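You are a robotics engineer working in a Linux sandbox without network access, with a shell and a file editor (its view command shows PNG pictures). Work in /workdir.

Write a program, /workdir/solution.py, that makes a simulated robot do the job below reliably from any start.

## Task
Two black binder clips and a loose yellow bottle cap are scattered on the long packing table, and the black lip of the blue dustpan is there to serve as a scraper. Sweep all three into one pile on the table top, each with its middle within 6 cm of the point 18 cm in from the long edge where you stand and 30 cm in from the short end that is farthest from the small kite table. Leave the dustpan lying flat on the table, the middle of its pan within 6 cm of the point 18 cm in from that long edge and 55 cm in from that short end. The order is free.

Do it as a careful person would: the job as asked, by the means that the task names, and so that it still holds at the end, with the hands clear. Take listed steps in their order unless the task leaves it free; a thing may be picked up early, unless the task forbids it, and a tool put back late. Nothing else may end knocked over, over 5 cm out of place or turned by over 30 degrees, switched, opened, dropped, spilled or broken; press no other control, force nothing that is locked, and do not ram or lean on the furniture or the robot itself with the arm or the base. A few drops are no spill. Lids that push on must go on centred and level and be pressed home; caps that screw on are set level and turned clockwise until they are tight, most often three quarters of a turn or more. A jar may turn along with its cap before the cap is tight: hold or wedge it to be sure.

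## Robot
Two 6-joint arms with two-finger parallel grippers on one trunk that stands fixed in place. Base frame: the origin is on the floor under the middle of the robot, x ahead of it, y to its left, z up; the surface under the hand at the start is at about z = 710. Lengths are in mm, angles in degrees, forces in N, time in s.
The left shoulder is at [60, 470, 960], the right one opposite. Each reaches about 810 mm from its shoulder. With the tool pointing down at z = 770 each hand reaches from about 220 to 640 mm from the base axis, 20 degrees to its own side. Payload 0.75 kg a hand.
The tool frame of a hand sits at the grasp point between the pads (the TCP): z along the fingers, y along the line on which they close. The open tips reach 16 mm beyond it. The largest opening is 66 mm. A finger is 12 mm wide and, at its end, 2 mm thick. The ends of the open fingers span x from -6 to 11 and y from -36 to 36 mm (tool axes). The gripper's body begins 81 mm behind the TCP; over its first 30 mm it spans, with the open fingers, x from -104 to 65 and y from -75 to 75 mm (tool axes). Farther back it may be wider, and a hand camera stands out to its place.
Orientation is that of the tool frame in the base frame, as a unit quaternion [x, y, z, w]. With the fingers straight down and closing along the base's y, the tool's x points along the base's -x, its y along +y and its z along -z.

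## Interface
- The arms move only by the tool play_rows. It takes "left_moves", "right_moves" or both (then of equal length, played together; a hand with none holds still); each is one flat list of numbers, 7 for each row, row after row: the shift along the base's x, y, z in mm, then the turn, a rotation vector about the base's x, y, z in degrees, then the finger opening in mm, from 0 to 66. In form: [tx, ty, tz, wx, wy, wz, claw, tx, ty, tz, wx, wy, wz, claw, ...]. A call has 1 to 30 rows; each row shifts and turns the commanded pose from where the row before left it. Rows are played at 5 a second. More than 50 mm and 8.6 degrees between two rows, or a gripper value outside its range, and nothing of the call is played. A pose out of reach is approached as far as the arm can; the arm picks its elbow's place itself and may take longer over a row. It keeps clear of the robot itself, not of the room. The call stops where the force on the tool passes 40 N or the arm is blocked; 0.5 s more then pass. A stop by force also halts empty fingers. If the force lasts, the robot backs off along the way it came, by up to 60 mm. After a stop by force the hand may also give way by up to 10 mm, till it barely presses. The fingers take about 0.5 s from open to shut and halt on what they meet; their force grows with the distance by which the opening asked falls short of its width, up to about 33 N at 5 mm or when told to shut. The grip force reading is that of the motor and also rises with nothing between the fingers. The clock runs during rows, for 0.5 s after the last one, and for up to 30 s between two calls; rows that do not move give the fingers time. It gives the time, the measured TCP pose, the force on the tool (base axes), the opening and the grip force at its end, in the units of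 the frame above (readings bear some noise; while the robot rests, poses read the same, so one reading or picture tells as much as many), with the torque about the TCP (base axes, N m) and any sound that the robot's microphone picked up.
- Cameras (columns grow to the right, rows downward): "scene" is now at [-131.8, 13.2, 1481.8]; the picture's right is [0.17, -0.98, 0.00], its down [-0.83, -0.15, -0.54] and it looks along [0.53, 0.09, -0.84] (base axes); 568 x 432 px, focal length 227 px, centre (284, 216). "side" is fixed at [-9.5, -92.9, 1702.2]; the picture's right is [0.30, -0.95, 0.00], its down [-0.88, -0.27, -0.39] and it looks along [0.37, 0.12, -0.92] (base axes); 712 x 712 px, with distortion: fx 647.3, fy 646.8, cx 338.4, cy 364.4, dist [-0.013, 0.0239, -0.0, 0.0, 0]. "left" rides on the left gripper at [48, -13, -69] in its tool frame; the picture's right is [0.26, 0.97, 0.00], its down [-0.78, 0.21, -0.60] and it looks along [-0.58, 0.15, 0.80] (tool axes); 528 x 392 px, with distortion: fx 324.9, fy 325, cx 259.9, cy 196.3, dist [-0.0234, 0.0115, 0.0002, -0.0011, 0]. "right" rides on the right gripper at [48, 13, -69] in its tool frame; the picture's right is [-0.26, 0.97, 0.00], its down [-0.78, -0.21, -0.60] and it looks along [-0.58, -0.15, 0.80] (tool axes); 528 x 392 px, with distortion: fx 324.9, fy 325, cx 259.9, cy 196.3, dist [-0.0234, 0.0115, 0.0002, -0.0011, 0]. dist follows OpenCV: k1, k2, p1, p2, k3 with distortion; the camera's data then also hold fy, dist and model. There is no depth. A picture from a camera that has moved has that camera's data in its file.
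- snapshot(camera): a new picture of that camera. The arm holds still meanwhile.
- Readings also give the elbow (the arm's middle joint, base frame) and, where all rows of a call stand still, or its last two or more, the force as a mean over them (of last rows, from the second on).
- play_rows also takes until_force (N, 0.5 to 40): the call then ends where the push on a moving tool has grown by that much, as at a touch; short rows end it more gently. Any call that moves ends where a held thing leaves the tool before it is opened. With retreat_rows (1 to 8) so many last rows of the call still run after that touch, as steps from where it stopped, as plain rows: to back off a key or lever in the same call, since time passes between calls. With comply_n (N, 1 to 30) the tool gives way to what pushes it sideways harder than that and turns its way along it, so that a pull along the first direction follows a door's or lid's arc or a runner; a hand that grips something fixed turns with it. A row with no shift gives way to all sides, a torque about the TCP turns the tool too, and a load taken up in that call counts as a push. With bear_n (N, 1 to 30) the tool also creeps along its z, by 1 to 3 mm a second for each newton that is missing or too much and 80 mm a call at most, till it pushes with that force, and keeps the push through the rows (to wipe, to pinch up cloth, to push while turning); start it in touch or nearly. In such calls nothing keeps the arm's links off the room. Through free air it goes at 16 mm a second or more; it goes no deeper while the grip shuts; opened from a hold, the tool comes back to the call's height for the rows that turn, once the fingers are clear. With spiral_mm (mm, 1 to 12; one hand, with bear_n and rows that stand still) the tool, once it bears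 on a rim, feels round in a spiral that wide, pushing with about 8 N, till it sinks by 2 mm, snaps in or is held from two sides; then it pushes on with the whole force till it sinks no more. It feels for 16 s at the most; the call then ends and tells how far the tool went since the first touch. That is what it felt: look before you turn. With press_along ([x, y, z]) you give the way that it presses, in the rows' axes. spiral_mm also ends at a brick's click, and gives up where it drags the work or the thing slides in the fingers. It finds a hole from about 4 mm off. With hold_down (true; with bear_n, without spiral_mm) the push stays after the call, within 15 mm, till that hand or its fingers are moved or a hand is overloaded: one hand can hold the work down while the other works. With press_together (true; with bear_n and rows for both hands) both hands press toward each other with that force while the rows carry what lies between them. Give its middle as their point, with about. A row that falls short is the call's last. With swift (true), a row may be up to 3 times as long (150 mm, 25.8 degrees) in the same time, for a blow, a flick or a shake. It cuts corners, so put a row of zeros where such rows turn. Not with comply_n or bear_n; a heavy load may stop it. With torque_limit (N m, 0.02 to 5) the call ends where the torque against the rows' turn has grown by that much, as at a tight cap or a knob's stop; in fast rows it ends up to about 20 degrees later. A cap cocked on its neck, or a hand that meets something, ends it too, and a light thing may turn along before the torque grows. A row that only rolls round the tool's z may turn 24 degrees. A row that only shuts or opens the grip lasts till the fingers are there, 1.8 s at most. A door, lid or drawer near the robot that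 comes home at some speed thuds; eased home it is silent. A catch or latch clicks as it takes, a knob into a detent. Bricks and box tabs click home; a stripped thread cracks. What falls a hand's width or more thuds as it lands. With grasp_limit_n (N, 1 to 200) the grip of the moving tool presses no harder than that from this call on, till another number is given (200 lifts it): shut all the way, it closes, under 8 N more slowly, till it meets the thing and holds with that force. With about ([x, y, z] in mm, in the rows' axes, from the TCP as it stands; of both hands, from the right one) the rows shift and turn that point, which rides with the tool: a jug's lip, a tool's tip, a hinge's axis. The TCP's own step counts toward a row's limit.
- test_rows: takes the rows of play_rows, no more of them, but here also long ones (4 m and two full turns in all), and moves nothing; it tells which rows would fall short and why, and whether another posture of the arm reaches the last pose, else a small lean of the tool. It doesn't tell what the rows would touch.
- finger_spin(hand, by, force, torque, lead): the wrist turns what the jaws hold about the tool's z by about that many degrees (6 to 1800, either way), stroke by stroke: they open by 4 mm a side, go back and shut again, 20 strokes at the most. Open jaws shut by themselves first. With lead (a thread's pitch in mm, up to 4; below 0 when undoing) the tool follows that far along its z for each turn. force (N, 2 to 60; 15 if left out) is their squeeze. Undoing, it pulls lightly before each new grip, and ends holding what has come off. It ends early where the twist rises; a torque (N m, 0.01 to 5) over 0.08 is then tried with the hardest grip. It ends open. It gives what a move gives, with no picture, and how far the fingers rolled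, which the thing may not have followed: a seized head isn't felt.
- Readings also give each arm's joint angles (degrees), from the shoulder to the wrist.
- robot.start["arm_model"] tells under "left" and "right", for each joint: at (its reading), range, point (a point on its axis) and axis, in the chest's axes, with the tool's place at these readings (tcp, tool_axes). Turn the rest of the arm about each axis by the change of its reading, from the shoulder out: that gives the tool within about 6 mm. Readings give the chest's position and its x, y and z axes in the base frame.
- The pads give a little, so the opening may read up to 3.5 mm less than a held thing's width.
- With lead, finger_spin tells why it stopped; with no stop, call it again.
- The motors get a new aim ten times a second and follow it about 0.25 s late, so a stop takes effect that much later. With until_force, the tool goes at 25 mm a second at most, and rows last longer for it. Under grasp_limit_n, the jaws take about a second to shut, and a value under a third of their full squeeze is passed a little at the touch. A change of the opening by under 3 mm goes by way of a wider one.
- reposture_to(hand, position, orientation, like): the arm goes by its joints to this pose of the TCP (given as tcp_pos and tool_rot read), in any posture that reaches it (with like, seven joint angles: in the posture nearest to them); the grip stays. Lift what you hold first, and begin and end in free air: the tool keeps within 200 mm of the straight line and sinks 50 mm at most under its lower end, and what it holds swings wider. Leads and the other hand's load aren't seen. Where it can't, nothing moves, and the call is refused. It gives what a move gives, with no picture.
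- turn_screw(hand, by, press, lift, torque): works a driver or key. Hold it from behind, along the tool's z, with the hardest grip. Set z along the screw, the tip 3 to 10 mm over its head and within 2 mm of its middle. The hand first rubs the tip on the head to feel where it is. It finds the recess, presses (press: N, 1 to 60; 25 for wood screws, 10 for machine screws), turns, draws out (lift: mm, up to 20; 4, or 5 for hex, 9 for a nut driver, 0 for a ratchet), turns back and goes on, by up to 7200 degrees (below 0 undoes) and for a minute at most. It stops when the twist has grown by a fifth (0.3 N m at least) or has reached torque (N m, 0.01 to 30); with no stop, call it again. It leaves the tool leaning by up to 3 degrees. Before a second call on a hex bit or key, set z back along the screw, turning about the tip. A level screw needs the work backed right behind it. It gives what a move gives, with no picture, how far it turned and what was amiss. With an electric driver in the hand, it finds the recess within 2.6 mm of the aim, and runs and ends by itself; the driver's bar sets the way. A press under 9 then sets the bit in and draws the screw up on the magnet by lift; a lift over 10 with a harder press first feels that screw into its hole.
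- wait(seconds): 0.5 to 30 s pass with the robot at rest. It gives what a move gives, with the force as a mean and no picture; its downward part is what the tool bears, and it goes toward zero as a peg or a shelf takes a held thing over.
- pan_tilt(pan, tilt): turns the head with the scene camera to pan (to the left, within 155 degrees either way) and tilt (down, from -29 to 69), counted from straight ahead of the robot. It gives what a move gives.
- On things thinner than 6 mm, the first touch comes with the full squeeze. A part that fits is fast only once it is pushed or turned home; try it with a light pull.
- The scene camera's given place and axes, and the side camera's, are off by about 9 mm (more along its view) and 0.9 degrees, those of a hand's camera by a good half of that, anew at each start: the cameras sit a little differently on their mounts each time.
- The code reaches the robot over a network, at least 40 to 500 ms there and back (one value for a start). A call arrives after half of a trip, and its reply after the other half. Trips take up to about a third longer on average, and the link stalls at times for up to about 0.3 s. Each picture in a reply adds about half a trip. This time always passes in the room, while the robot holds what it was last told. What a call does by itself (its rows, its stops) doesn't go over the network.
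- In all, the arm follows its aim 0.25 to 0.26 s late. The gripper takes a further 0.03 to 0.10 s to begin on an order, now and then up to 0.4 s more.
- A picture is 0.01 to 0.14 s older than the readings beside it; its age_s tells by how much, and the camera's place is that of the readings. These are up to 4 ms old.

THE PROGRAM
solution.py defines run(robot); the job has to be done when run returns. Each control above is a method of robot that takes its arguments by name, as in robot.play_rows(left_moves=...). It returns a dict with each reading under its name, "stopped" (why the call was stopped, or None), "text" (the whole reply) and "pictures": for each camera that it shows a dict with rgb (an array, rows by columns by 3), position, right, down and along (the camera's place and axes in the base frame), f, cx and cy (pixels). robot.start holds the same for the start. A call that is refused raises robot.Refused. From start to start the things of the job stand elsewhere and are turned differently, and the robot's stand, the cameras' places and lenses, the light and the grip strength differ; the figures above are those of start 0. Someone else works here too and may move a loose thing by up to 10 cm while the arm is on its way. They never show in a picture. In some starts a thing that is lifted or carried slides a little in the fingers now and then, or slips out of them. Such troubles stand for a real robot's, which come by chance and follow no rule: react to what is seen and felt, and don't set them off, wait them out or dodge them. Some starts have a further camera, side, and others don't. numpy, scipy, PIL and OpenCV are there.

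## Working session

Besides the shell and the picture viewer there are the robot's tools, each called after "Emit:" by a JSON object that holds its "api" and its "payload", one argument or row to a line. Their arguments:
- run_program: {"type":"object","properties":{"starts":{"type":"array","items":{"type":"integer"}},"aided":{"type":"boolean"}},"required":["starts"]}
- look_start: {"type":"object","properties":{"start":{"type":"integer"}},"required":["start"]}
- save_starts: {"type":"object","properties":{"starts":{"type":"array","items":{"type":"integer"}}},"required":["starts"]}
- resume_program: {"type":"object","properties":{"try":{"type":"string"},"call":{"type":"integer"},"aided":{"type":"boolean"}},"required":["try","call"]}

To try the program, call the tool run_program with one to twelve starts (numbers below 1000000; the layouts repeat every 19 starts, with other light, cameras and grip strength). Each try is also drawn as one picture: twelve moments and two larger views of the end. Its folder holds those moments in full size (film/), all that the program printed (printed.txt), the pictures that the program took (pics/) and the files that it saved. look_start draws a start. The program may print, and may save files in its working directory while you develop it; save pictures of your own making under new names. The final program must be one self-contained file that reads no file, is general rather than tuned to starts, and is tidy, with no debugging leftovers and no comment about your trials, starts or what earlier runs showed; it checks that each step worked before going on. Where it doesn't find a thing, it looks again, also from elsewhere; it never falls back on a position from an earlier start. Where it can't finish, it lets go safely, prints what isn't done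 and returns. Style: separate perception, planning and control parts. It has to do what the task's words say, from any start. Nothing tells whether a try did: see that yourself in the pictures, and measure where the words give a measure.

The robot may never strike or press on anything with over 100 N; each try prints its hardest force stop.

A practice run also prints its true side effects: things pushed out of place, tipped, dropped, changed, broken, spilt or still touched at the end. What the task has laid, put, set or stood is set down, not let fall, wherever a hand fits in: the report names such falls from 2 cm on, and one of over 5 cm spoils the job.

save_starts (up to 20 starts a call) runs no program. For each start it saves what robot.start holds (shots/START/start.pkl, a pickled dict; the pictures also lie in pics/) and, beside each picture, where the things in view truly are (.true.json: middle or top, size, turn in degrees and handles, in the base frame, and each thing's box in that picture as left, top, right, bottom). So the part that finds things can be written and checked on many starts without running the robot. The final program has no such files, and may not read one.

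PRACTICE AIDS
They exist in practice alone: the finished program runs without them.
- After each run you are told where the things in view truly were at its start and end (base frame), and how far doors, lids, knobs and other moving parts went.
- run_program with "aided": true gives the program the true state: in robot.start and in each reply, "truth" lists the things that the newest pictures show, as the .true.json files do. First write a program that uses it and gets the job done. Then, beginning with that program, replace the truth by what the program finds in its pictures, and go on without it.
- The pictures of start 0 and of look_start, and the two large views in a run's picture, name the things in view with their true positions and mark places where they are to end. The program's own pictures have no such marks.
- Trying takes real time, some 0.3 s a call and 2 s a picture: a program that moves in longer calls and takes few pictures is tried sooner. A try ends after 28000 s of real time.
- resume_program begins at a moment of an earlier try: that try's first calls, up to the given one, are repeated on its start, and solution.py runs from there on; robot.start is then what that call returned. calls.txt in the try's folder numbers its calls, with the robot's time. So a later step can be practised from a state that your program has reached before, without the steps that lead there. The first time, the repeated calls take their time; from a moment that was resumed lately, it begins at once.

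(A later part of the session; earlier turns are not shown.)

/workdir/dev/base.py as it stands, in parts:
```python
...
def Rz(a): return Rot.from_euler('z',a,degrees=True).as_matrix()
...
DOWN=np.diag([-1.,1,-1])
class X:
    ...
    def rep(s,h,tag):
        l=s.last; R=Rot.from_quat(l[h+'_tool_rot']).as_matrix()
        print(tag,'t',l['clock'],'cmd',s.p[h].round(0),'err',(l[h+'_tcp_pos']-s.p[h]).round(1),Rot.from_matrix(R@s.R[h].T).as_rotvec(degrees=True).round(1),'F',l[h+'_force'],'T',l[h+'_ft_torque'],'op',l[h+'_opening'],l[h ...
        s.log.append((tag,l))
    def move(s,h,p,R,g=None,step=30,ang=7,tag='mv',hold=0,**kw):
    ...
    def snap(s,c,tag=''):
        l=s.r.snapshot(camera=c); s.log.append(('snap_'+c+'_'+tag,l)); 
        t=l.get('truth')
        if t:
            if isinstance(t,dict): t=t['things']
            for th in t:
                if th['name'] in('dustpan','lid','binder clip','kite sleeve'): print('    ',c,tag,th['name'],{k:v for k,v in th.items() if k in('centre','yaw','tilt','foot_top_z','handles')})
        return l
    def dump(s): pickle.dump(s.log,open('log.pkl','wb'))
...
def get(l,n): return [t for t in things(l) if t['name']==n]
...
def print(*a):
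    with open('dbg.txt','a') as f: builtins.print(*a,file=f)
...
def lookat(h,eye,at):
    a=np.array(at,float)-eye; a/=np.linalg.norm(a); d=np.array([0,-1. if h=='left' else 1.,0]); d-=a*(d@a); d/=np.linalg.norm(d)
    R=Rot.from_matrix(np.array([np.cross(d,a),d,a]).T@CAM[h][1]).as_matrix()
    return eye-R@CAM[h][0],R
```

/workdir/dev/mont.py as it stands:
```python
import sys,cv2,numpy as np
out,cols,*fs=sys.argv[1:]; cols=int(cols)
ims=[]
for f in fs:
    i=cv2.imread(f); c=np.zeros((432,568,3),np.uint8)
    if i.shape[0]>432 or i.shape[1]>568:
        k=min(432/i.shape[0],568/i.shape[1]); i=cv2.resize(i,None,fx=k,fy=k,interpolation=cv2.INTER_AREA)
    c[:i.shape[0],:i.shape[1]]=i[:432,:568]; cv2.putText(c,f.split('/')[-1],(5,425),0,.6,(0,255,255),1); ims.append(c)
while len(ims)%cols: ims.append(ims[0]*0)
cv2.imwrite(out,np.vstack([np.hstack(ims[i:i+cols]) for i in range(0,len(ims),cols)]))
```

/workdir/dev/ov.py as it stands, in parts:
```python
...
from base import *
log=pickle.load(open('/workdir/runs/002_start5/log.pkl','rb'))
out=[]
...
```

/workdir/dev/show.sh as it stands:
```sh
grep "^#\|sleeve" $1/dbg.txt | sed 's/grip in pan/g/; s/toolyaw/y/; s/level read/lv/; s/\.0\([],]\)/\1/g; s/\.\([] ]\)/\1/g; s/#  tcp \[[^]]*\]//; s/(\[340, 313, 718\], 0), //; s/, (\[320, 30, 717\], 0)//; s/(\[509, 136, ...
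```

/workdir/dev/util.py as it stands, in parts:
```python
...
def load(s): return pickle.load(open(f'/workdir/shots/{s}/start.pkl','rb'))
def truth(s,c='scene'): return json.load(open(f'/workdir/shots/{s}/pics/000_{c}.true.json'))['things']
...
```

View /workdir/start0/pics/000_scene.png

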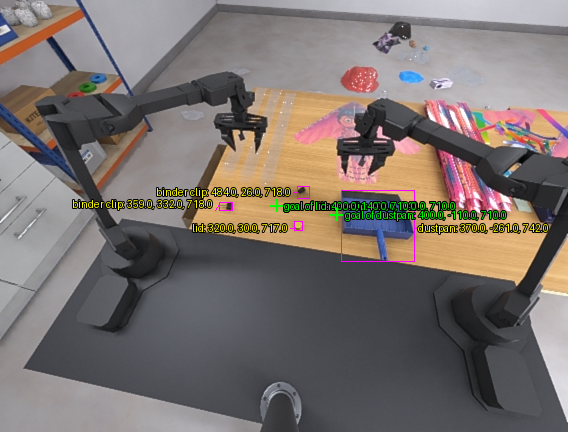

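```bash
cd /workdir; ls runs/008_start24/pics; python3 dev/mont.py pics/a.png 3 $(ls runs/008_start24/pics/*.png | sed -n 1,13p | grep -v side | head -12); cat > dev/lay.py <<'E'
import sys; sys.path.insert(0,'dev')
from util import *
for s in range(19):
    T=truth(s); 
    al=[]
    import glob
    for f in glob.glob(f'shots/{s}/pics/*.true.json'): al+=json.load(open(f))['things']
    fr=[t for t in al if t['name']=='packing table front'][0]
    xe=fr['top'][0]-130; ye=fr['top'][1]+750
    cl=sorted({(t['centre'][0],t['centre'][1],t['yaw']) for t in al if t['name']=='binder clip'},key=lambda c:-c[1])
    lid={tuple(t['centre'][:2]) for t in al if t['name']=='lid'}
    pan=[t for t in al if t['name']=='dustpan'][0]
    print(s,xe,ye,'goal',(xe+180,ye-300),'clips',cl,'lid',lid,'pan',pan['centre'][:2],pan['yaw'])
E
python3 dev/lay.py | sed 's/\.0//g'
```

```text
000_left.json
000_left.png
000_right.json
000_right.png
000_scene.json
000_scene.png
000_side.json
000_side.png
003_left.json
003_left.png
006_right.json
006_right.png
007_scene.json
007_scene.png
009_right.json
009_right.png
011_right.json
011_right.png
015_right.json
015_right.png
021_right.json
021_right.png
022_scene.json
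022_scene.png
026_scene.json
026_scene.png
035_scene.json
035_scene.png
037_left.json
037_left.png
039_left.json
039_left.png
043_left.json
043_left.png
049_scene.json
049_scene.png
051_scene.json
051_scene.png
052_right.json
052_right.png
055_scene.json
055_scene.png
056_right.json
056_right.png
058_scene.json
058_scene.png
064_scene.json
064_scene.png
065_right.json
065_right.png
071_scene.json
071_scene.png
072_right.json
072_right.png
075_scene.json
075_scene.png
0 220 440 goal (400, 140) clips [(359, 332, 10), (484, 26, 141)] lid {(320, 30)} pan [370, -261] 4
1 170 340 goal (350, 40) clips [(241, 77, -7), (473, -76, -43)] lid {(270, -70)} pan [405, -322] -88
2 220 340 goal (400, 40) clips [(337, 146, 130), (545, -66, -131)] lid {(320, -70)} pan [316, -332] 86
3 220 440 goal (400, 140) clips [(442, 338, 169), (524, -85, 110)] lid {(320, 30)} pan [333, -236] -86
4 170 390 goal (350, 90) clips [(417, 196, 90), (478, -105, 163)] lid {(270, -20)} pan [322, -336] -179
5 220 440 goal (400, 140) clips [(340, 313, -51), (509, 136, 68)] lid {(320, 30)} pan [393, -301] 88
6 220 540 goal (400, 240) clips [(314, 371, 152), (545, 71, 111)] lid {(320, 130)} pan [365, -252] 0
7 170 390 goal (350, 90) clips [(422, 299, 134), (447, 51, -39)] lid {(270, -20)} pan [313, -286] -93
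8 220 390 goal (400, 90) clips [(335, 329, -160), (551, -63, 34)] lid {(320, -20)} pan [401, -321] -4
9 220 390 goal (400, 90) clips [(251, 206, 111), (527, -92, -167)] lid {(320, -20)} pan [339, -379] 87
10 170 390 goal (350, 90) clips [(369, 190, 43), (456, -19, 33)] lid {(270, -20)} pan [332, -244] -93
11 220 390 goal (400, 90) clips [(442, 304, -114), (511, 4, -143)] lid {(320, -20)} pan [410, -368] 90
12 220 440 goal (400, 140) clips [(403, 292, 21), (550, -76, -99)] lid {(320, 30)} pan [314, -385] 91
13 220 440 goal (400, 140) clips [(328, 354, -65), (520, 10, 152)] lid {(320, 30)} pan [328, -326] 89
14 220 340 goal (400, 40) clips [(291, 272, -4), (538, -103, 72)] lid {(320, -70)} pan [402, -348] 2
15 270 490 goal (450, 190) clips [(320, 249, -121), (544, 106, 41)] lid {(370, 80)} pan [439, -210] 1
16 170 390 goal (350, 90) clips [(252, 314, 153), (494, 98, 104)] lid {(270, -20)} pan [309, -394] 90
17 120 440 goal (300, 140) clips [(335, 320, 134), (403, 6, -74)] lid {(220, 30)} pan [310, -318] 90
18 220 440 goal (400, 140) clips [(287, 258, 78), (515, 29, -5)] lid {(320, 30)} pan [403, -266] -177
```

View /workdir/pics/a.png

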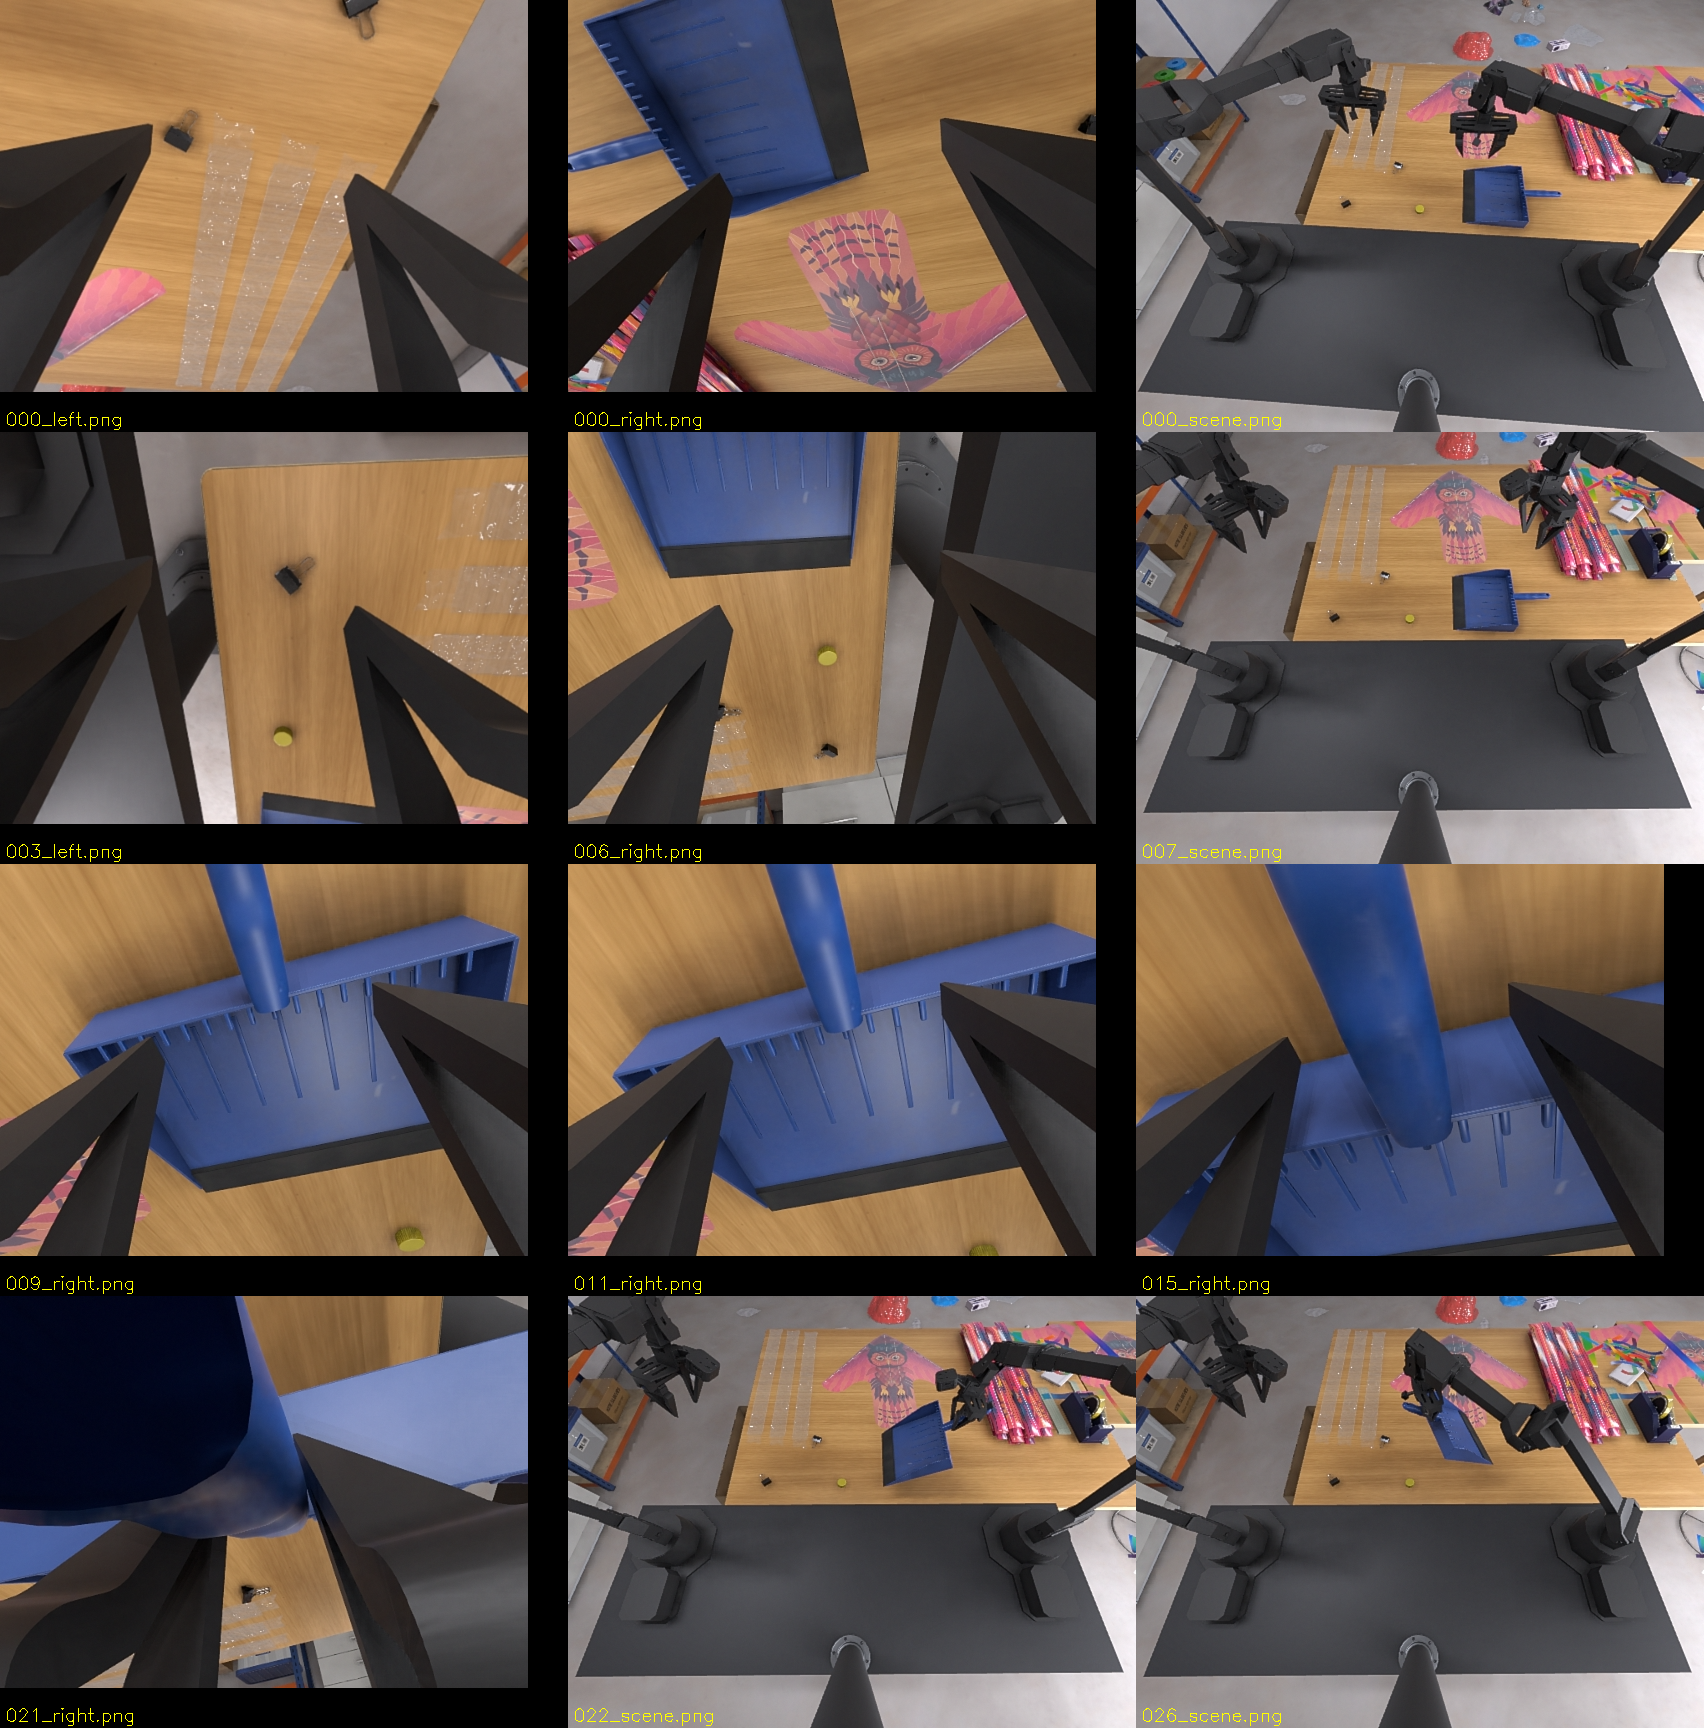

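```bash
cd /workdir; for r in runs/008_start24 runs/007_start24; do echo $r; bash dev/show.sh $r | cut -c1-130; done
```

```text
runs/008_start24
 y 88 lean 0 | pitch 0 lipz [-0  0] lip [ 400 -130] lv 0.3 err -0.3 g [-64  -0  47] op 65.7 []
 y 88 lean 0 | pitch 0 lipz [-0  0] lip [ 400 -130] lv 0.2 err -0.2 g [-65   0  46] op 21.6 []
 y 88 lean 5 | pitch 10 lipz [17  0] lip [ 386 -126] lv 3.6 err 0.4 g [-66   0  48] op 21.6 []
 y 88 lean 9 | pitch 26 lipz [22  8] lip [ 386 -109] lv 3.4 err -0.1 g [-70  -0  48] op 21.6 []
 y 88 lean 12 | pitch 29 lipz [73 55] lip [ 385 -113] lv 3.8 err 0.5 g [-71  -0  49] op 21.5 []
 y -0 lean -2 | pitch 42 lipz [70 80] lip [ 554 -168] lv 0.3 err -2.8 g [-76   3  45] op 21.5 []
 y -70 lean 9 | pitch 30 lipz [85 85] lip [ 459 -218] lv -0.2 err 0.2 g [-76  -1  43] op 21.5 []
 y -70 lean 12 | pitch 26 lipz [0 1] lip [ 449 -222] lv -1.2 err 1.2 g [-76  -2  43] op 21.5 []
 y -70 lean 7 | pitch 15 lipz [-1 -1] lip [ 448 -211] lv -0.1 err 0.1 g [-74  -2  46] op 21.5 []
 y -70 lean 1 | pitch -0 lipz [ 2 -0] lip [ 449 -204] lv 1.0 err -0.4 g [-70  -1  47] op 21.5 []
 y -70 lean 3 | pitch -0 lipz [0 0] lip [ 447 -205] lv -1.1 err 1.1 g [-69  -5 167] op 65.6 []
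 y -72 lean 9 | pitch -0 lipz [0 0] lip [ 447 -205] lv -0.5 err 0.5 g [-70  -1  43] op 66.1 []
 y -72 lean 10 | pitch -0 lipz [0 0] lip [ 436 -209] lv -0.5 err 0.5 g [-69   1  42] op 21.5 []
 y -72 lean 7 | pitch 9 lipz [0 0] lip [ 432 -208] lv -1.7 err 1.7 g [-70   1  43] op 21.5 []
 y -72 lean 9 | pitch 32 lipz [5 5] lip [ 439 -219] lv -1.2 err 1.2 g [-73   1  42] op 20.8 []
 y -73 lean 11 | pitch 31 lipz [51 51] lip [ 438 -224] lv -1.5 err 1.5 g [-73  -0  42] op 20.8 []
# push into sleeve ends
 y -0 lean 18 | pitch 23 lipz [94 85] lip [485 279] lv 0.1 err 1.9 g [-74  -0  40] op 20.8 []
 y -0 lean 8 | pitch 32 lipz [2 5] lip [463 280] lv -0.6 err -0.3 g [-74   1  40] op 20.8 []
 y -0 lean 8 | pitch 32 lipz [-0 -0] lip [577 277] lv -0.7 err 0.7 g [-73  -0  41] op 20.8 []
# drag back
 y 0 lean 7 | pitch 31 lipz [-1 -1] lip [473 281] lv -0.0 err 0.0 g [-74   0  41] op 20.8 []
 y 0 lean 12 | pitch 28 lipz [77 81] lip [491 284] lv 0.6 err -1.6 g [-74   0  40] op 20.8 []
# push across
 y -90 lean 14 | pitch 27 lipz [84 95] lip [479 390] lv -1.9 err -0.6 g [-74   1  42] op 20.8 []
 y -90 lean 9 | pitch 31 lipz [0 8] lip [484 418] lv -1.4 err -0.4 g [-73   1  42] op 21.2 []
 y -90 lean 8 | pitch 28 lipz [0 5] lip [479 191] lv -3.3 err 2.1 g [-73   1  42] op 21.2 [([531, 101, 718], 0)]
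# steep
 y -90 lean -1 | pitch 38 lipz [4 1] lip [482 180] lv -2.6 err 3.3 g [-72   0  42] op 21.2 [([533, 98, 719], 0)]
 y -90 lean -1 | pitch 40 lipz [ 2 -0] lip [485 148] lv -2.0 err 2.6 g [-73  -0  42] op 21.2 [([533, 98, 719], 0)]
 y -89 lean -9 | pitch 48 lipz [-0  3] lip [489 145] lv -1.7 err 1.0 g [-73  -0  42] op 21.2 [([533, 98, 719], 0)]
 y -89 lean -10 | pitch 48 lipz [-0  2] lip [489 108] lv -1.6 err 1.2 g [-72  -0  42] op 21.2 [([536, 78, 718], 0)]
 y -89 lean -16 | pitch 54 lipz [ 3 -0] lip [484 102] lv -1.5 err 2.2 g [-72  -0  42] op 21.2 [([534, 74, 718], 0)]
 y -89 lean -17 | pitch 55 lipz [-0  0] lip [463  77] lv -1.5 err 1.4 g [-72   0  41] op 21.2 [([524, 45, 718], 0)]
runs/007_start24
```

```bash
cd /workdir; cat dev/base.py > solution.py; cat >> solution.py <<'E'
def run(robot):
    np.set_printoptions(suppress=True)
    x=X(robot)
    try:
        x.last=robot.pan_tilt(pan=-25,tilt=66)
        x.move('left',*lookat('left',np.array([350,430,1120.]),[300,220,710]),step=45,ang=8.4); x.snap('left','park')
        x.move('right',*lookat('right',np.array([350,-470,1130.]),[300,-200,710]),step=45,ang=8.4)
        x.snap('scene','aside')
        x.last=robot.pan_tilt(pan=0,tilt=66); x.log.append(('head',x.last))
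        pan=get(x.snap('scene','ahead'),'dustpan')[0]
        x.move('right',*lookat('right',np.array([340,-230,1100.]),[280,30,710]),step=45,ang=8.4); l=x.snap('right','peek')
        pan=(get(l,'dustpan') or [pan])[0]
        H=np.array(pan['handles'][0]); yaw=pan['yaw']; R=Rz(yaw)@DOWN; u=Rz(yaw)[:,0]; H=H+58*u
        if -135<yaw<-45: x.move('right',H+[0,0,200],DOWN,step=45,ang=8.4)
        x.move('right',H+[0,0,160],R,step=45,ang=8.4)
        x.move('right',H+[0,0,75],R,hold=1); x.snap('right','pre'); x.snap('scene','pre')
    finally: x.dump()
E
```

```text
(no output)
```

Emit:
{"api": "run_program", "payload": {
  "starts": [95,96,97,98,99,100,101,102,103,104],
  "aided": true
}}

```text
start 95: the program ran to its end; ended at 17 s after 13 calls; force stops 0; side effects: none; picture: runs/009_start95/film.png
truly, at the start (base frame, mm): binder clip middle [359.0, 332.0, 718.0], turned 10.0 degrees; packing table front top [350.0, -310.0, 710.0], turned -90.0 degrees; binder clip middle [484.0, 26.0, 718.0], turned 141.0 degrees; lid middle [320.0, 30.0, 717.0], turned -90.0 degrees; dustpan middle [370.0, -261.0, 742.0], turned 4.0 degrees
truly, at the end (base frame, mm): binder clip middle [359.0, 332.0, 718.0], turned 10.0 degrees; packing table front top [350.0, -310.0, 710.0], turned -90.0 degrees; binder clip middle [484.0, 26.0, 718.0], turned 141.0 degrees; lid middle [320.0, 30.0, 717.0], turned -90.0 degrees; dustpan middle [370.0, -261.0, 742.0], turned 4.0 degrees

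start 96: the program ran to its end; ended at 20 s after 14 calls; force stops 0; side effects: none; picture: runs/009_start96/film.png
truly, at the start (base frame, mm): binder clip middle [241.0, 77.0, 718.0], turned -7.0 degrees; packing table front top [300.0, -410.0, 710.0], turned -90.0 degrees; binder clip middle [473.0, -76.0, 718.0], turned -42.0 degrees; lid middle [270.0, -70.0, 717.0], turned -90.0 degrees; dustpan middle [405.0, -322.0, 742.0], turned -88.0 degrees
truly, at the end (base frame, mm): binder clip middle [241.0, 77.0, 718.0], turned -7.0 degrees; packing table front top [300.0, -410.0, 710.0], turned -90.0 degrees; binder clip middle [473.0, -76.0, 718.0], turned -42.0 degrees; lid middle [270.0, -70.0, 717.0], turned -90.0 degrees; dustpan middle [405.0, -322.0, 742.0], turned -88.0 degrees

start 97: the program ran to its end; ended at 17 s after 13 calls; force stops 0; side effects: none; picture: runs/009_start97/film.png
truly, at the start (base frame, mm): binder clip middle [337.0, 146.0, 718.0], turned 130.0 degrees; binder clip middle [545.0, -66.0, 718.0], turned -131.0 degrees; lid middle [320.0, -70.0, 717.0], turned -90.0 degrees; dustpan middle [316.0, -332.0, 742.0], turned 86.0 degrees
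truly, at the end (base frame, mm): binder clip middle [337.0, 146.0, 718.0], turned 130.0 degrees; packing table front top [350.0, -410.0, 710.0], turned -90.0 degrees; binder clip middle [545.0, -66.0, 718.0], turned -131.0 degrees; lid middle [320.0, -70.0, 717.0], turned -90.0 degrees; dustpan middle [316.0, -332.0, 742.0], turned 86.0 degrees

start 98: the program ran to its end; ended at 22 s after 14 calls; force stops 0; side effects: none; picture: runs/009_start98/film.png
truly, at the start (base frame, mm): binder clip middle [442.0, 338.0, 718.0], turned 169.0 degrees; packing table front top [350.0, -310.0, 710.0], turned -90.0 degrees; binder clip middle [524.0, -85.0, 718.0], turned 110.0 degrees; lid middle [320.0, 30.0, 717.0], turned -90.0 degrees; dustpan middle [333.0, -236.0, 742.0], turned -86.0 degrees
truly, at the end (base frame, mm): binder clip middle [442.0, 338.0, 718.0], turned 169.0 degrees; packing table front top [350.0, -310.0, 710.0], turned -90.0 degrees; binder clip middle [524.0, -85.0, 718.0], turned 110.0 degrees; lid middle [320.0, 30.0, 717.0], turned -90.0 degrees; dustpan middle [333.0, -236.0, 742.0], turned -86.0 degrees

start 99: the program ran to its end; ended at 16 s after 13 calls; force stops 0; side effects: none; picture: runs/009_start99/film.png
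truly, at the start (base frame, mm): binder clip middle [417.0, 196.0, 718.0], turned 90.0 degrees; packing table front top [300.0, -360.0, 710.0], turned -90.0 degrees; binder clip middle [478.0, -105.0, 718.0], turned 163.0 degrees; lid middle [270.0, -20.0, 717.0], turned -90.0 degrees; dustpan middle [322.0, -336.0, 742.0], turned -179.0 degrees
truly, at the end (base frame, mm): binder clip middle [417.0, 196.0, 718.0], turned 90.0 degrees; packing table front top [300.0, -360.0, 710.0], turned -90.0 degrees; binder clip middle [478.0, -105.0, 718.0], turned 163.0 degrees; lid middle [270.0, -20.0, 717.0], turned -90.0 degrees; dustpan middle [322.0, -336.0, 742.0], turned -179.0 degrees

start 100: the program ran to its end; ended at 15 s after 13 calls; force stops 0; side effects: none; picture: runs/009_start100/film.png
truly, at the start (base frame, mm): binder clip middle [340.0, 313.0, 718.0], turned -51.0 degrees; packing table front top [350.0, -310.0, 710.0], turned -90.0 degrees; binder clip middle [509.0, 136.0, 718.0], turned 68.0 degrees; lid middle [320.0, 30.0, 717.0], turned -90.0 degrees; dustpan middle [393.0, -301.0, 742.0], turned 88.0 degrees
truly, at the end (base frame, mm): binder clip middle [340.0, 313.0, 718.0], turned -51.0 degrees; packing table front top [350.0, -310.0, 710.0], turned -90.0 degrees; binder clip middle [509.0, 136.0, 718.0], turned 68.0 degrees; lid middle [320.0, 30.0, 717.0], turned -90.0 degrees; dustpan middle [393.0, -301.0, 742.0], turned 88.0 degrees

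start 101: the program ran to its end; ended at 20 s after 13 calls; force stops 0; side effects: none; picture: runs/009_start101/film.png
truly, at the start (base frame, mm): binder clip middle [314.0, 371.0, 718.0], turned 152.0 degrees; packing table front top [350.0, -210.0, 710.0], turned -90.0 degrees; binder clip middle [545.0, 71.0, 718.0], turned 111.0 degrees; lid middle [320.0, 130.0, 717.0], turned -90.0 degrees; dustpan middle [365.0, -252.0, 742.0], turned 0.0 degrees
truly, at the end (base frame, mm): binder clip middle [314.0, 371.0, 718.0], turned 152.0 degrees; packing table front top [350.0, -210.0, 710.0], turned -90.0 degrees; binder clip middle [545.0, 71.0, 718.0], turned 111.0 degrees; lid middle [320.0, 130.0, 717.0], turned -90.0 degrees; dustpan middle [365.0, -252.0, 742.0], turned 0.0 degrees

start 102: the program ran to its end; ended at 24 s after 14 calls; force stops 0; side effects: none; picture: runs/009_start102/film.png
truly, at the start (base frame, mm): binder clip middle [422.0, 299.0, 718.0], turned 134.0 degrees; packing table front top [300.0, -360.0, 710.0], turned -90.0 degrees; binder clip middle [447.0, 51.0, 718.0], turned -40.0 degrees; lid middle [270.0, -20.0, 717.0], turned -90.0 degrees; dustpan middle [313.0, -286.0, 742.0], turned -93.0 degrees
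truly, at the end (base frame, mm): binder clip middle [422.0, 299.0, 718.0], turned 134.0 degrees; packing table front top [300.0, -360.0, 710.0], turned -90.0 degrees; binder clip middle [447.0, 51.0, 718.0], turned -40.0 degrees; lid middle [270.0, -20.0, 717.0], turned -90.0 degrees; dustpan middle [313.0, -286.0, 742.0], turned -93.0 degrees

start 103: the program ran to its end; ended at 16 s after 13 calls; force stops 0; side effects: none; picture: runs/009_start103/film.png
truly, at the start (base frame, mm): binder clip middle [335.0, 329.0, 718.0], turned -160.0 degrees; packing table front top [350.0, -360.0, 710.0], turned -90.0 degrees; binder clip middle [551.0, -63.0, 718.0], turned 34.0 degrees; lid middle [320.0, -20.0, 717.0], turned -90.0 degrees; dustpan middle [401.0, -320.0, 742.0], turned -3.0 degrees
truly, at the end (base frame, mm): binder clip middle [335.0, 329.0, 718.0], turned -160.0 degrees; packing table front top [350.0, -360.0, 710.0], turned -90.0 degrees; binder clip middle [551.0, -63.0, 718.0], turned 34.0 degrees; lid middle [320.0, -20.0, 717.0], turned -90.0 degrees; dustpan middle [401.0, -320.0, 742.0], turned -3.0 degrees

start 104: the program ran to its end; ended at 16 s after 13 calls; force stops 0; side effects: none; picture: runs/009_start104/film.png
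truly, at the start (base frame, mm): binder clip middle [251.0, 206.0, 718.0], turned 111.0 degrees; packing table front top [350.0, -360.0, 710.0], turned -90.0 degrees; binder clip middle [527.0, -92.0, 718.0], turned -167.0 degrees; lid middle [320.0, -20.0, 717.0], turned -90.0 degrees; dustpan middle [339.0, -379.0, 742.0], turned 87.0 degrees
truly, at the end (base frame, mm): binder clip middle [251.0, 206.0, 718.0], turned 111.0 degrees; packing table front top [350.0, -360.0, 710.0], turned -90.0 degrees; binder clip middle [527.0, -92.0, 718.0], turned -167.0 degrees; lid middle [320.0, -20.0, 717.0], turned -90.0 degrees; dustpan middle [339.0, -379.0, 742.0], turned 87.0 degrees
```

Emit:
{"api": "run_program", "payload": {
  "starts": [105,106,107,108,109,110,111,112,113],
  "aided": true
}}

```text
start 105: the program ran to its end; ended at 23 s after 14 calls; force stops 0; side effects: none; picture: runs/010_start105/film.png
truly, at the start (base frame, mm): binder clip middle [369.0, 190.0, 718.0], turned 43.0 degrees; packing table front top [300.0, -360.0, 710.0], turned -90.0 degrees; binder clip middle [456.0, -19.0, 718.0], turned 33.0 degrees; lid middle [270.0, -20.0, 717.0], turned -90.0 degrees; dustpan middle [332.0, -244.0, 742.0], turned -93.0 degrees
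truly, at the end (base frame, mm): binder clip middle [369.0, 190.0, 718.0], turned 43.0 degrees; packing table front top [300.0, -360.0, 710.0], turned -90.0 degrees; binder clip middle [456.0, -19.0, 718.0], turned 33.0 degrees; lid middle [270.0, -20.0, 717.0], turned -90.0 degrees; dustpan middle [332.0, -244.0, 742.0], turned -93.0 degrees

start 106: the program ran to its end; ended at 16 s after 13 calls; force stops 0; side effects: none; picture: runs/010_start106/film.png
truly, at the start (base frame, mm): binder clip middle [442.0, 304.0, 718.0], turned -114.0 degrees; packing table front top [350.0, -360.0, 710.0], turned -90.0 degrees; binder clip middle [511.0, 4.0, 718.0], turned -143.0 degrees; lid middle [320.0, -20.0, 717.0], turned -90.0 degrees; dustpan middle [410.0, -368.0, 742.0], turned 90.0 degrees
truly, at the end (base frame, mm): binder clip middle [442.0, 304.0, 718.0], turned -114.0 degrees; packing table front top [350.0, -360.0, 710.0], turned -90.0 degrees; binder clip middle [511.0, 4.0, 718.0], turned -143.0 degrees; lid middle [320.0, -20.0, 717.0], turned -90.0 degrees; dustpan middle [410.0, -368.0, 742.0], turned 90.0 degrees

start 107: the program ran to its end; ended at 18 s after 13 calls; force stops 0; side effects: none; picture: runs/010_start107/film.png
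truly, at the start (base frame, mm): binder clip middle [403.0, 292.0, 718.0], turned 21.0 degrees; packing table front top [350.0, -310.0, 710.0], turned -90.0 degrees; binder clip middle [550.0, -76.0, 718.0], turned -99.0 degrees; lid middle [320.0, 30.0, 717.0], turned -90.0 degrees; dustpan middle [314.0, -385.0, 742.0], turned 91.0 degrees
truly, at the end (base frame, mm): binder clip middle [403.0, 292.0, 718.0], turned 21.0 degrees; packing table front top [350.0, -310.0, 710.0], turned -90.0 degrees; binder clip middle [550.0, -76.0, 718.0], turned -99.0 degrees; lid middle [320.0, 30.0, 717.0], turned -90.0 degrees; dustpan middle [314.0, -385.0, 742.0], turned 91.0 degrees

start 108: the program ran to its end; ended at 16 s after 13 calls; force stops 0; side effects: none; picture: runs/010_start108/film.png
truly, at the start (base frame, mm): binder clip middle [328.0, 354.0, 718.0], turned -65.0 degrees; packing table front top [350.0, -310.0, 710.0], turned -90.0 degrees; binder clip middle [520.0, 10.0, 718.0], turned 152.0 degrees; lid middle [320.0, 30.0, 717.0], turned -90.0 degrees; dustpan middle [328.0, -326.0, 742.0], turned 89.0 degrees
truly, at the end (base frame, mm): binder clip middle [328.0, 354.0, 718.0], turned -65.0 degrees; packing table front top [350.0, -310.0, 710.0], turned -90.0 degrees; binder clip middle [520.0, 10.0, 718.0], turned 152.0 degrees; lid middle [320.0, 30.0, 717.0], turned -90.0 degrees; dustpan middle [328.0, -326.0, 742.0], turned 89.0 degrees

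start 109: the program ran to its end; ended at 17 s after 13 calls; force stops 0; side effects: none; picture: runs/010_start109/film.png
truly, at the start (base frame, mm): binder clip middle [291.0, 272.0, 718.0], turned -4.0 degrees; packing table front top [350.0, -410.0, 710.0], turned -90.0 degrees; binder clip middle [538.0, -103.0, 718.0], turned 72.0 degrees; lid middle [320.0, -70.0, 717.0], turned -90.0 degrees; dustpan middle [402.0, -348.0, 742.0], turned 2.0 degrees
truly, at the end (base frame, mm): binder clip middle [291.0, 272.0, 718.0], turned -4.0 degrees; packing table front top [350.0, -410.0, 710.0], turned -90.0 degrees; binder clip middle [538.0, -103.0, 718.0], turned 72.0 degrees; lid middle [320.0, -70.0, 717.0], turned -90.0 degrees; dustpan middle [402.0, -348.0, 742.0], turned 2.0 degrees

start 110: the program ran to its end; ended at 17 s after 13 calls; force stops 0; side effects: none; picture: runs/010_start110/film.png
truly, at the start (base frame, mm): binder clip middle [320.0, 249.0, 718.0], turned -121.0 degrees; packing table front top [400.0, -260.0, 710.0], turned -90.0 degrees; binder clip middle [544.0, 106.0, 718.0], turned 41.0 degrees; lid middle [370.0, 80.0, 717.0], turned -90.0 degrees; dustpan middle [439.0, -210.0, 742.0], turned 1.0 degrees
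truly, at the end (base frame, mm): binder clip middle [320.0, 249.0, 718.0], turned -121.0 degrees; packing table front top [400.0, -260.0, 710.0], turned -90.0 degrees; binder clip middle [544.0, 106.0, 718.0], turned 41.0 degrees; lid middle [370.0, 80.0, 717.0], turned -90.0 degrees; dustpan middle [439.0, -210.0, 742.0], turned 1.0 degrees

start 111: the program ran to its end; ended at 15 s after 13 calls; force stops 0; side effects: none; picture: runs/010_start111/film.png
truly, at the start (base frame, mm): binder clip middle [252.0, 314.0, 718.0], turned 153.0 degrees; packing table front top [300.0, -360.0, 710.0], turned -90.0 degrees; binder clip middle [494.0, 98.0, 718.0], turned 104.0 degrees; lid middle [270.0, -20.0, 717.0], turned -90.0 degrees; dustpan middle [309.0, -394.0, 742.0], turned 90.0 degrees
truly, at the end (base frame, mm): binder clip middle [252.0, 314.0, 718.0], turned 153.0 degrees; packing table front top [300.0, -360.0, 710.0], turned -90.0 degrees; binder clip middle [494.0, 98.0, 718.0], turned 104.0 degrees; lid middle [270.0, -20.0, 717.0], turned -90.0 degrees; dustpan middle [309.0, -394.0, 742.0], turned 90.0 degrees

start 112: the program ran to its end; ended at 17 s after 13 calls; force stops 0; side effects: none; picture: runs/010_start112/film.png
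truly, at the start (base frame, mm): binder clip middle [335.0, 320.0, 718.0], turned 133.0 degrees; packing table front top [250.0, -310.0, 710.0], turned -90.0 degrees; binder clip middle [403.0, 6.0, 718.0], turned -74.0 degrees; lid middle [220.0, 30.0, 717.0], turned -90.0 degrees; dustpan middle [310.0, -318.0, 742.0], turned 90.0 degrees
truly, at the end (base frame, mm): binder clip middle [335.0, 320.0, 718.0], turned 133.0 degrees; packing table front top [250.0, -310.0, 710.0], turned -90.0 degrees; binder clip middle [403.0, 6.0, 718.0], turned -74.0 degrees; lid middle [220.0, 30.0, 717.0], turned -90.0 degrees; dustpan middle [310.0, -318.0, 742.0], turned 90.0 degrees

start 113: the program ran to its end; ended at 15 s after 13 calls; force stops 0; side effects: none; picture: runs/010_start113/film.png
truly, at the start (base frame, mm): binder clip middle [287.0, 258.0, 718.0], turned 78.0 degrees; packing table front top [350.0, -310.0, 710.0], turned -90.0 degrees; binder clip middle [515.0, 29.0, 718.0], turned -5.0 degrees; lid middle [320.0, 30.0, 717.0], turned -90.0 degrees; dustpan middle [403.0, -266.0, 742.0], turned -177.0 degrees
truly, at the end (base frame, mm): binder clip middle [287.0, 258.0, 718.0], turned 78.0 degrees; packing table front top [350.0, -310.0, 710.0], turned -90.0 degrees; binder clip middle [515.0, 29.0, 718.0], turned -5.0 degrees; lid middle [320.0, 30.0, 717.0], turned -90.0 degrees; dustpan middle [403.0, -266.0, 742.0], turned -177.0 degrees
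```

```bash
cd /workdir; cat > dev/data.py <<'E'
import pickle,glob,numpy as np,cv2
XE=[220,170,220,220,170,220,220,170,220,220,170,220,220,220,220,270,170,120,220]
YE=[440,340,340,440,390,440,540,390,390,390,390,390,440,440,340,490,390,440,440]
def survey():
    out={}
    for d in sorted(glob.glob('/workdir/runs/009_*')+glob.glob('/workdir/runs/010_*'),key=lambda d:int(d.split('start')[1])):
        s=int(d.split('start')[1]); L=pickle.load(open(d+'/log.pkl','rb')); D={}; last=None
        for tag,l in L:
            if tag.startswith('snap_'):
                c=tag.split('_')[1]; D[tag[5:]]=dict(l['pictures'][c],truth=l.get('truth'),reading=last)
            else: last=l
        D['start']=L[0][1]; D['xe']=XE[s%19]; D['ye']=YE[s%19]; out[s]=D
    return out
def mont(ims,cols,name='a.png',labels=None):
    h=max(i.shape[0] for i in ims); w=max(i.shape[1] for i in ims); o=[]
    for k,i in enumerate(ims):
        c=np.zeros((h+2,w+2,3),np.uint8); c[:i.shape[0],:i.shape[1]]=i if i.ndim==3 else i[...,None]
        if labels is not None: cv2.putText(c,str(labels[k]),(3,14),0,.5,(0,255,0),1)
        o.append(c)
    while len(o)%cols: o.append(o[0]*0)
    cv2.imwrite('/workdir/pics/'+name,np.vstack([np.hstack(o[i:i+cols]) for i in range(0,len(o),cols)])[...,::-1])
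E
cd dev; python3 -c "
from data import *
S=survey(); ks=[95,96,101,109,110,112]
mont([S[k][n]['rgb'] for k in ks for n in('scene_ahead','scene_aside')],4,labels=[(k,round(S[k]['scene_ahead']['f'])) for k in ks for n in(0,1)])
print([ (k,round(S[k]['scene_ahead']['f']),S[k]['scene_ahead']['position'].round(), 'dist' in S[k]['scene_ahead']) for k in S])
"
```

```text
[(95, 262, array([-142.,   -0., 1471.]), False), (96, 218, array([-142.,   -0., 1471.]), False), (97, 250, array([-142.,   -0., 1471.]), False), (98, 293, array([-142.,    0., 1471.]), False), (99, 214, array([-142.,   -0., 1471.]), False), (100, 222, array([-142.,   -0., 1471.]), False), (101, 264, array([-142.,   -0., 1471.]), False), (102, 255, array([-142.,    0., 1471.]), False), (103, 237, array([-142.,    0., 1471.]), False), (104, 283, array([-142.,   -0., 1471.]), False), (105, 286, array([-142.,    0., 1471.]), False), (106, 254, array([-142.,   -0., 1471.]), False), (107, 238, array([-142.,    0., 1471.]), False), (108, 242, array([-142.,    0., 1471.]), False), (109, 253, array([-142.,   -0., 1471.]), False), (110, 245, array([-142.,    0., 1471.]), False), (111, 216, array([-142.,   -0., 1471.]), False), (112, 248, array([-142.,    0., 1471.]), False), (113, 276, array([-142.,    0., 1471.]), False)]
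```

View /workdir/pics/a.png

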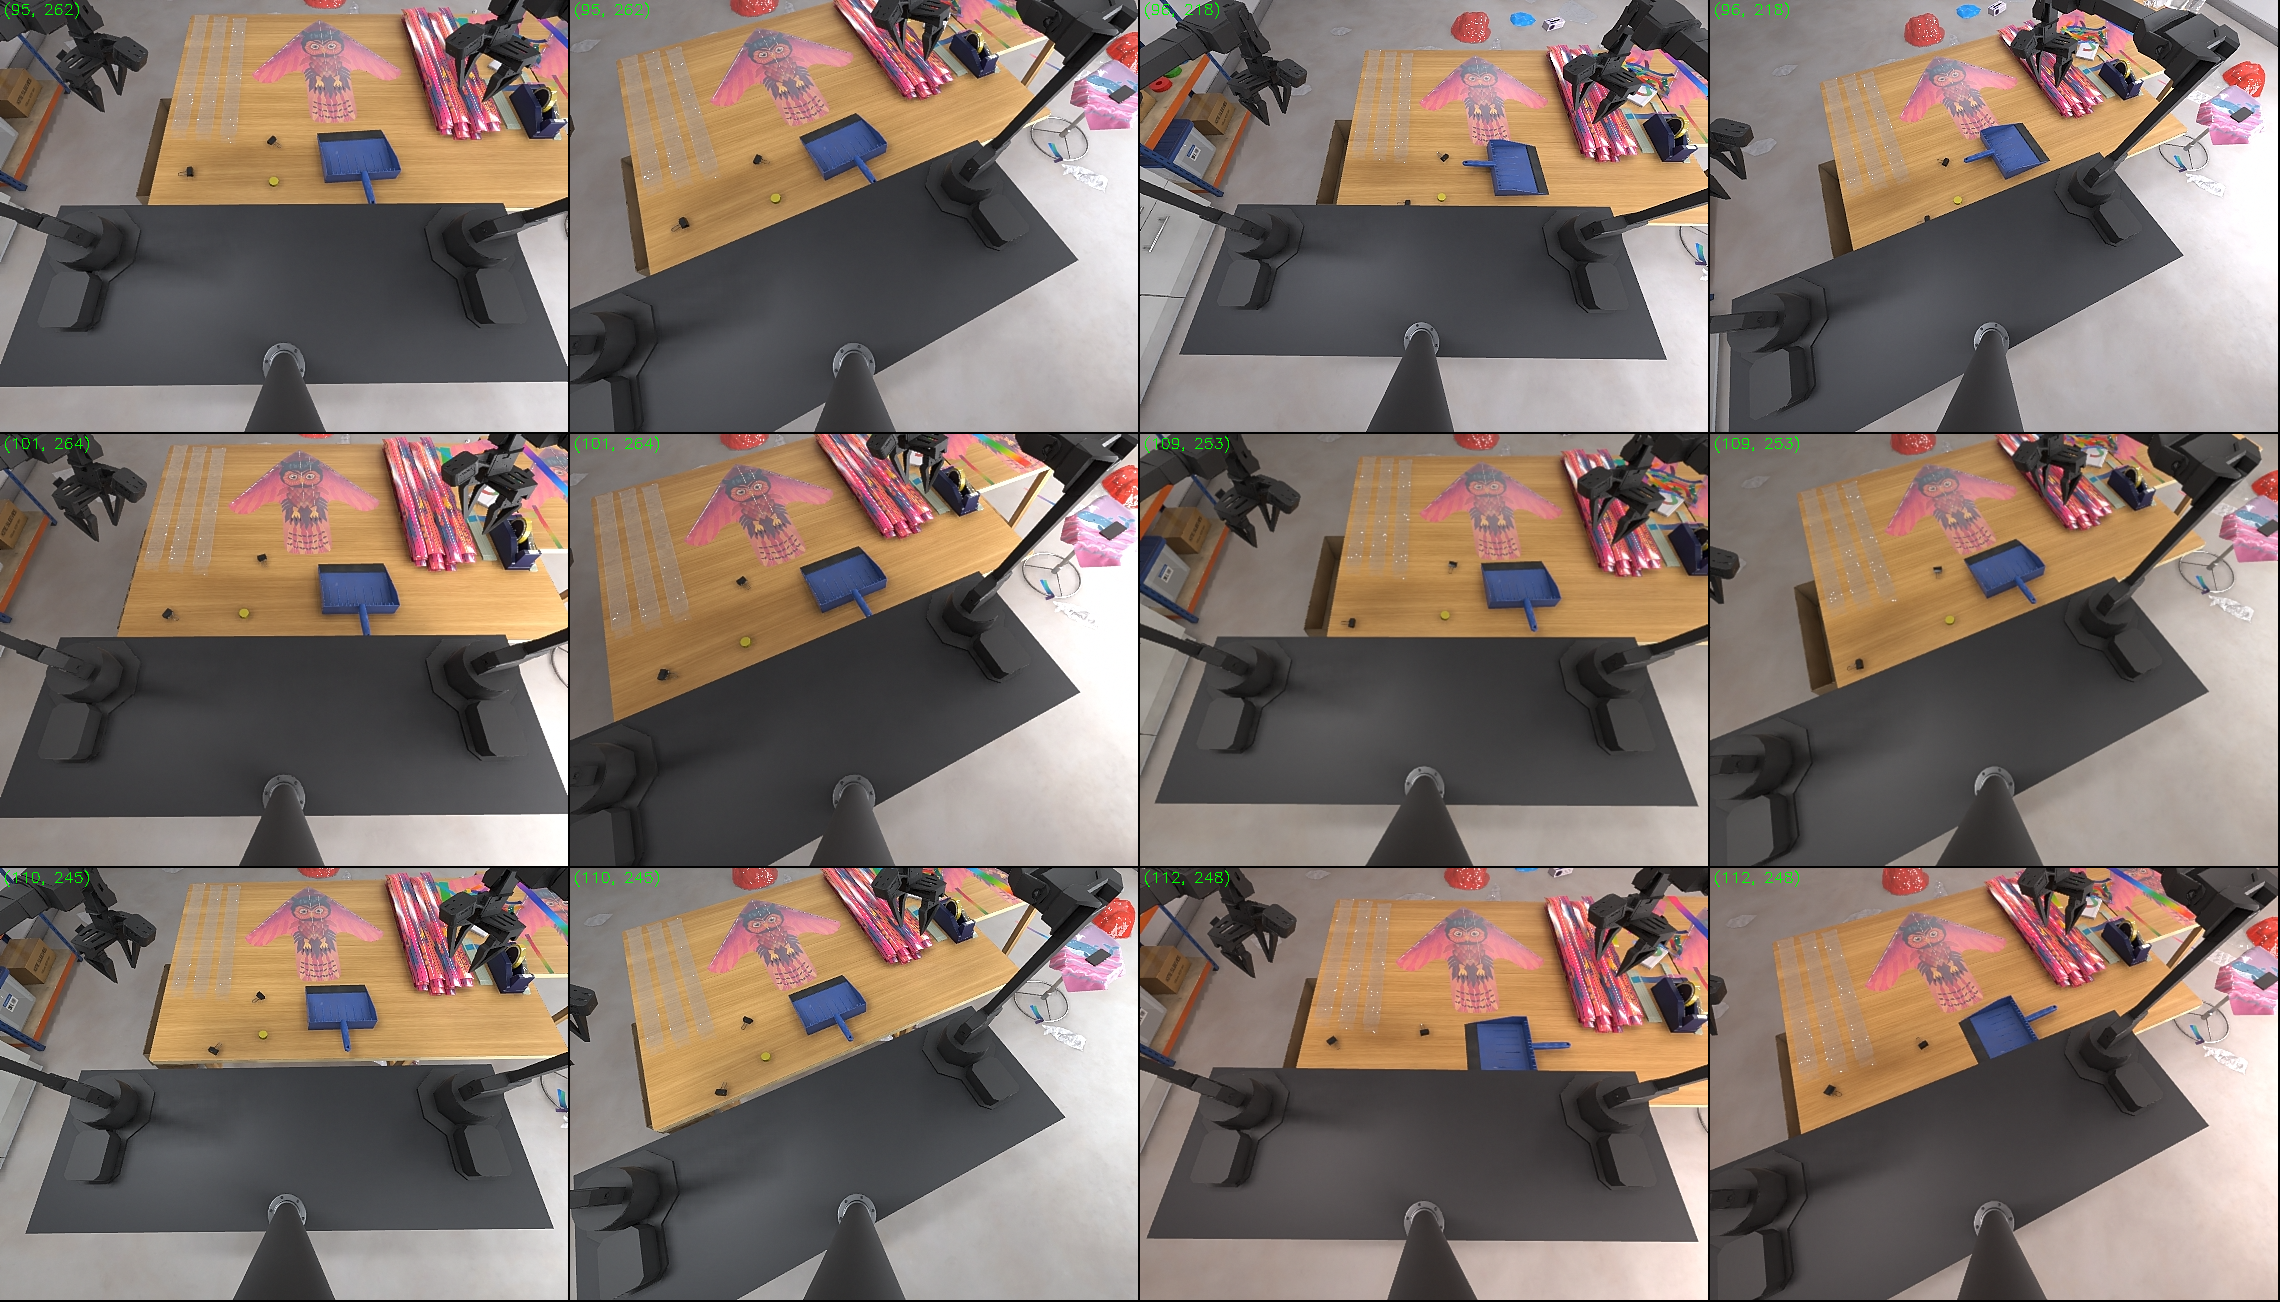

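```bash
cd /workdir/dev; python3 -c "
from data import *
S=survey(); ks=[96,101,104,110,112,99,98,111]
mont([S[k][n]['rgb'] for k in ks for n in('left_park','right_peek')],4,labels=[k for k in ks for n in(0,1)])
mont([S[k]['right_pre']['rgb'] for k in list(S)[:12]],4,'b.png',labels=list(S))
"
```

```text
(no output)
```

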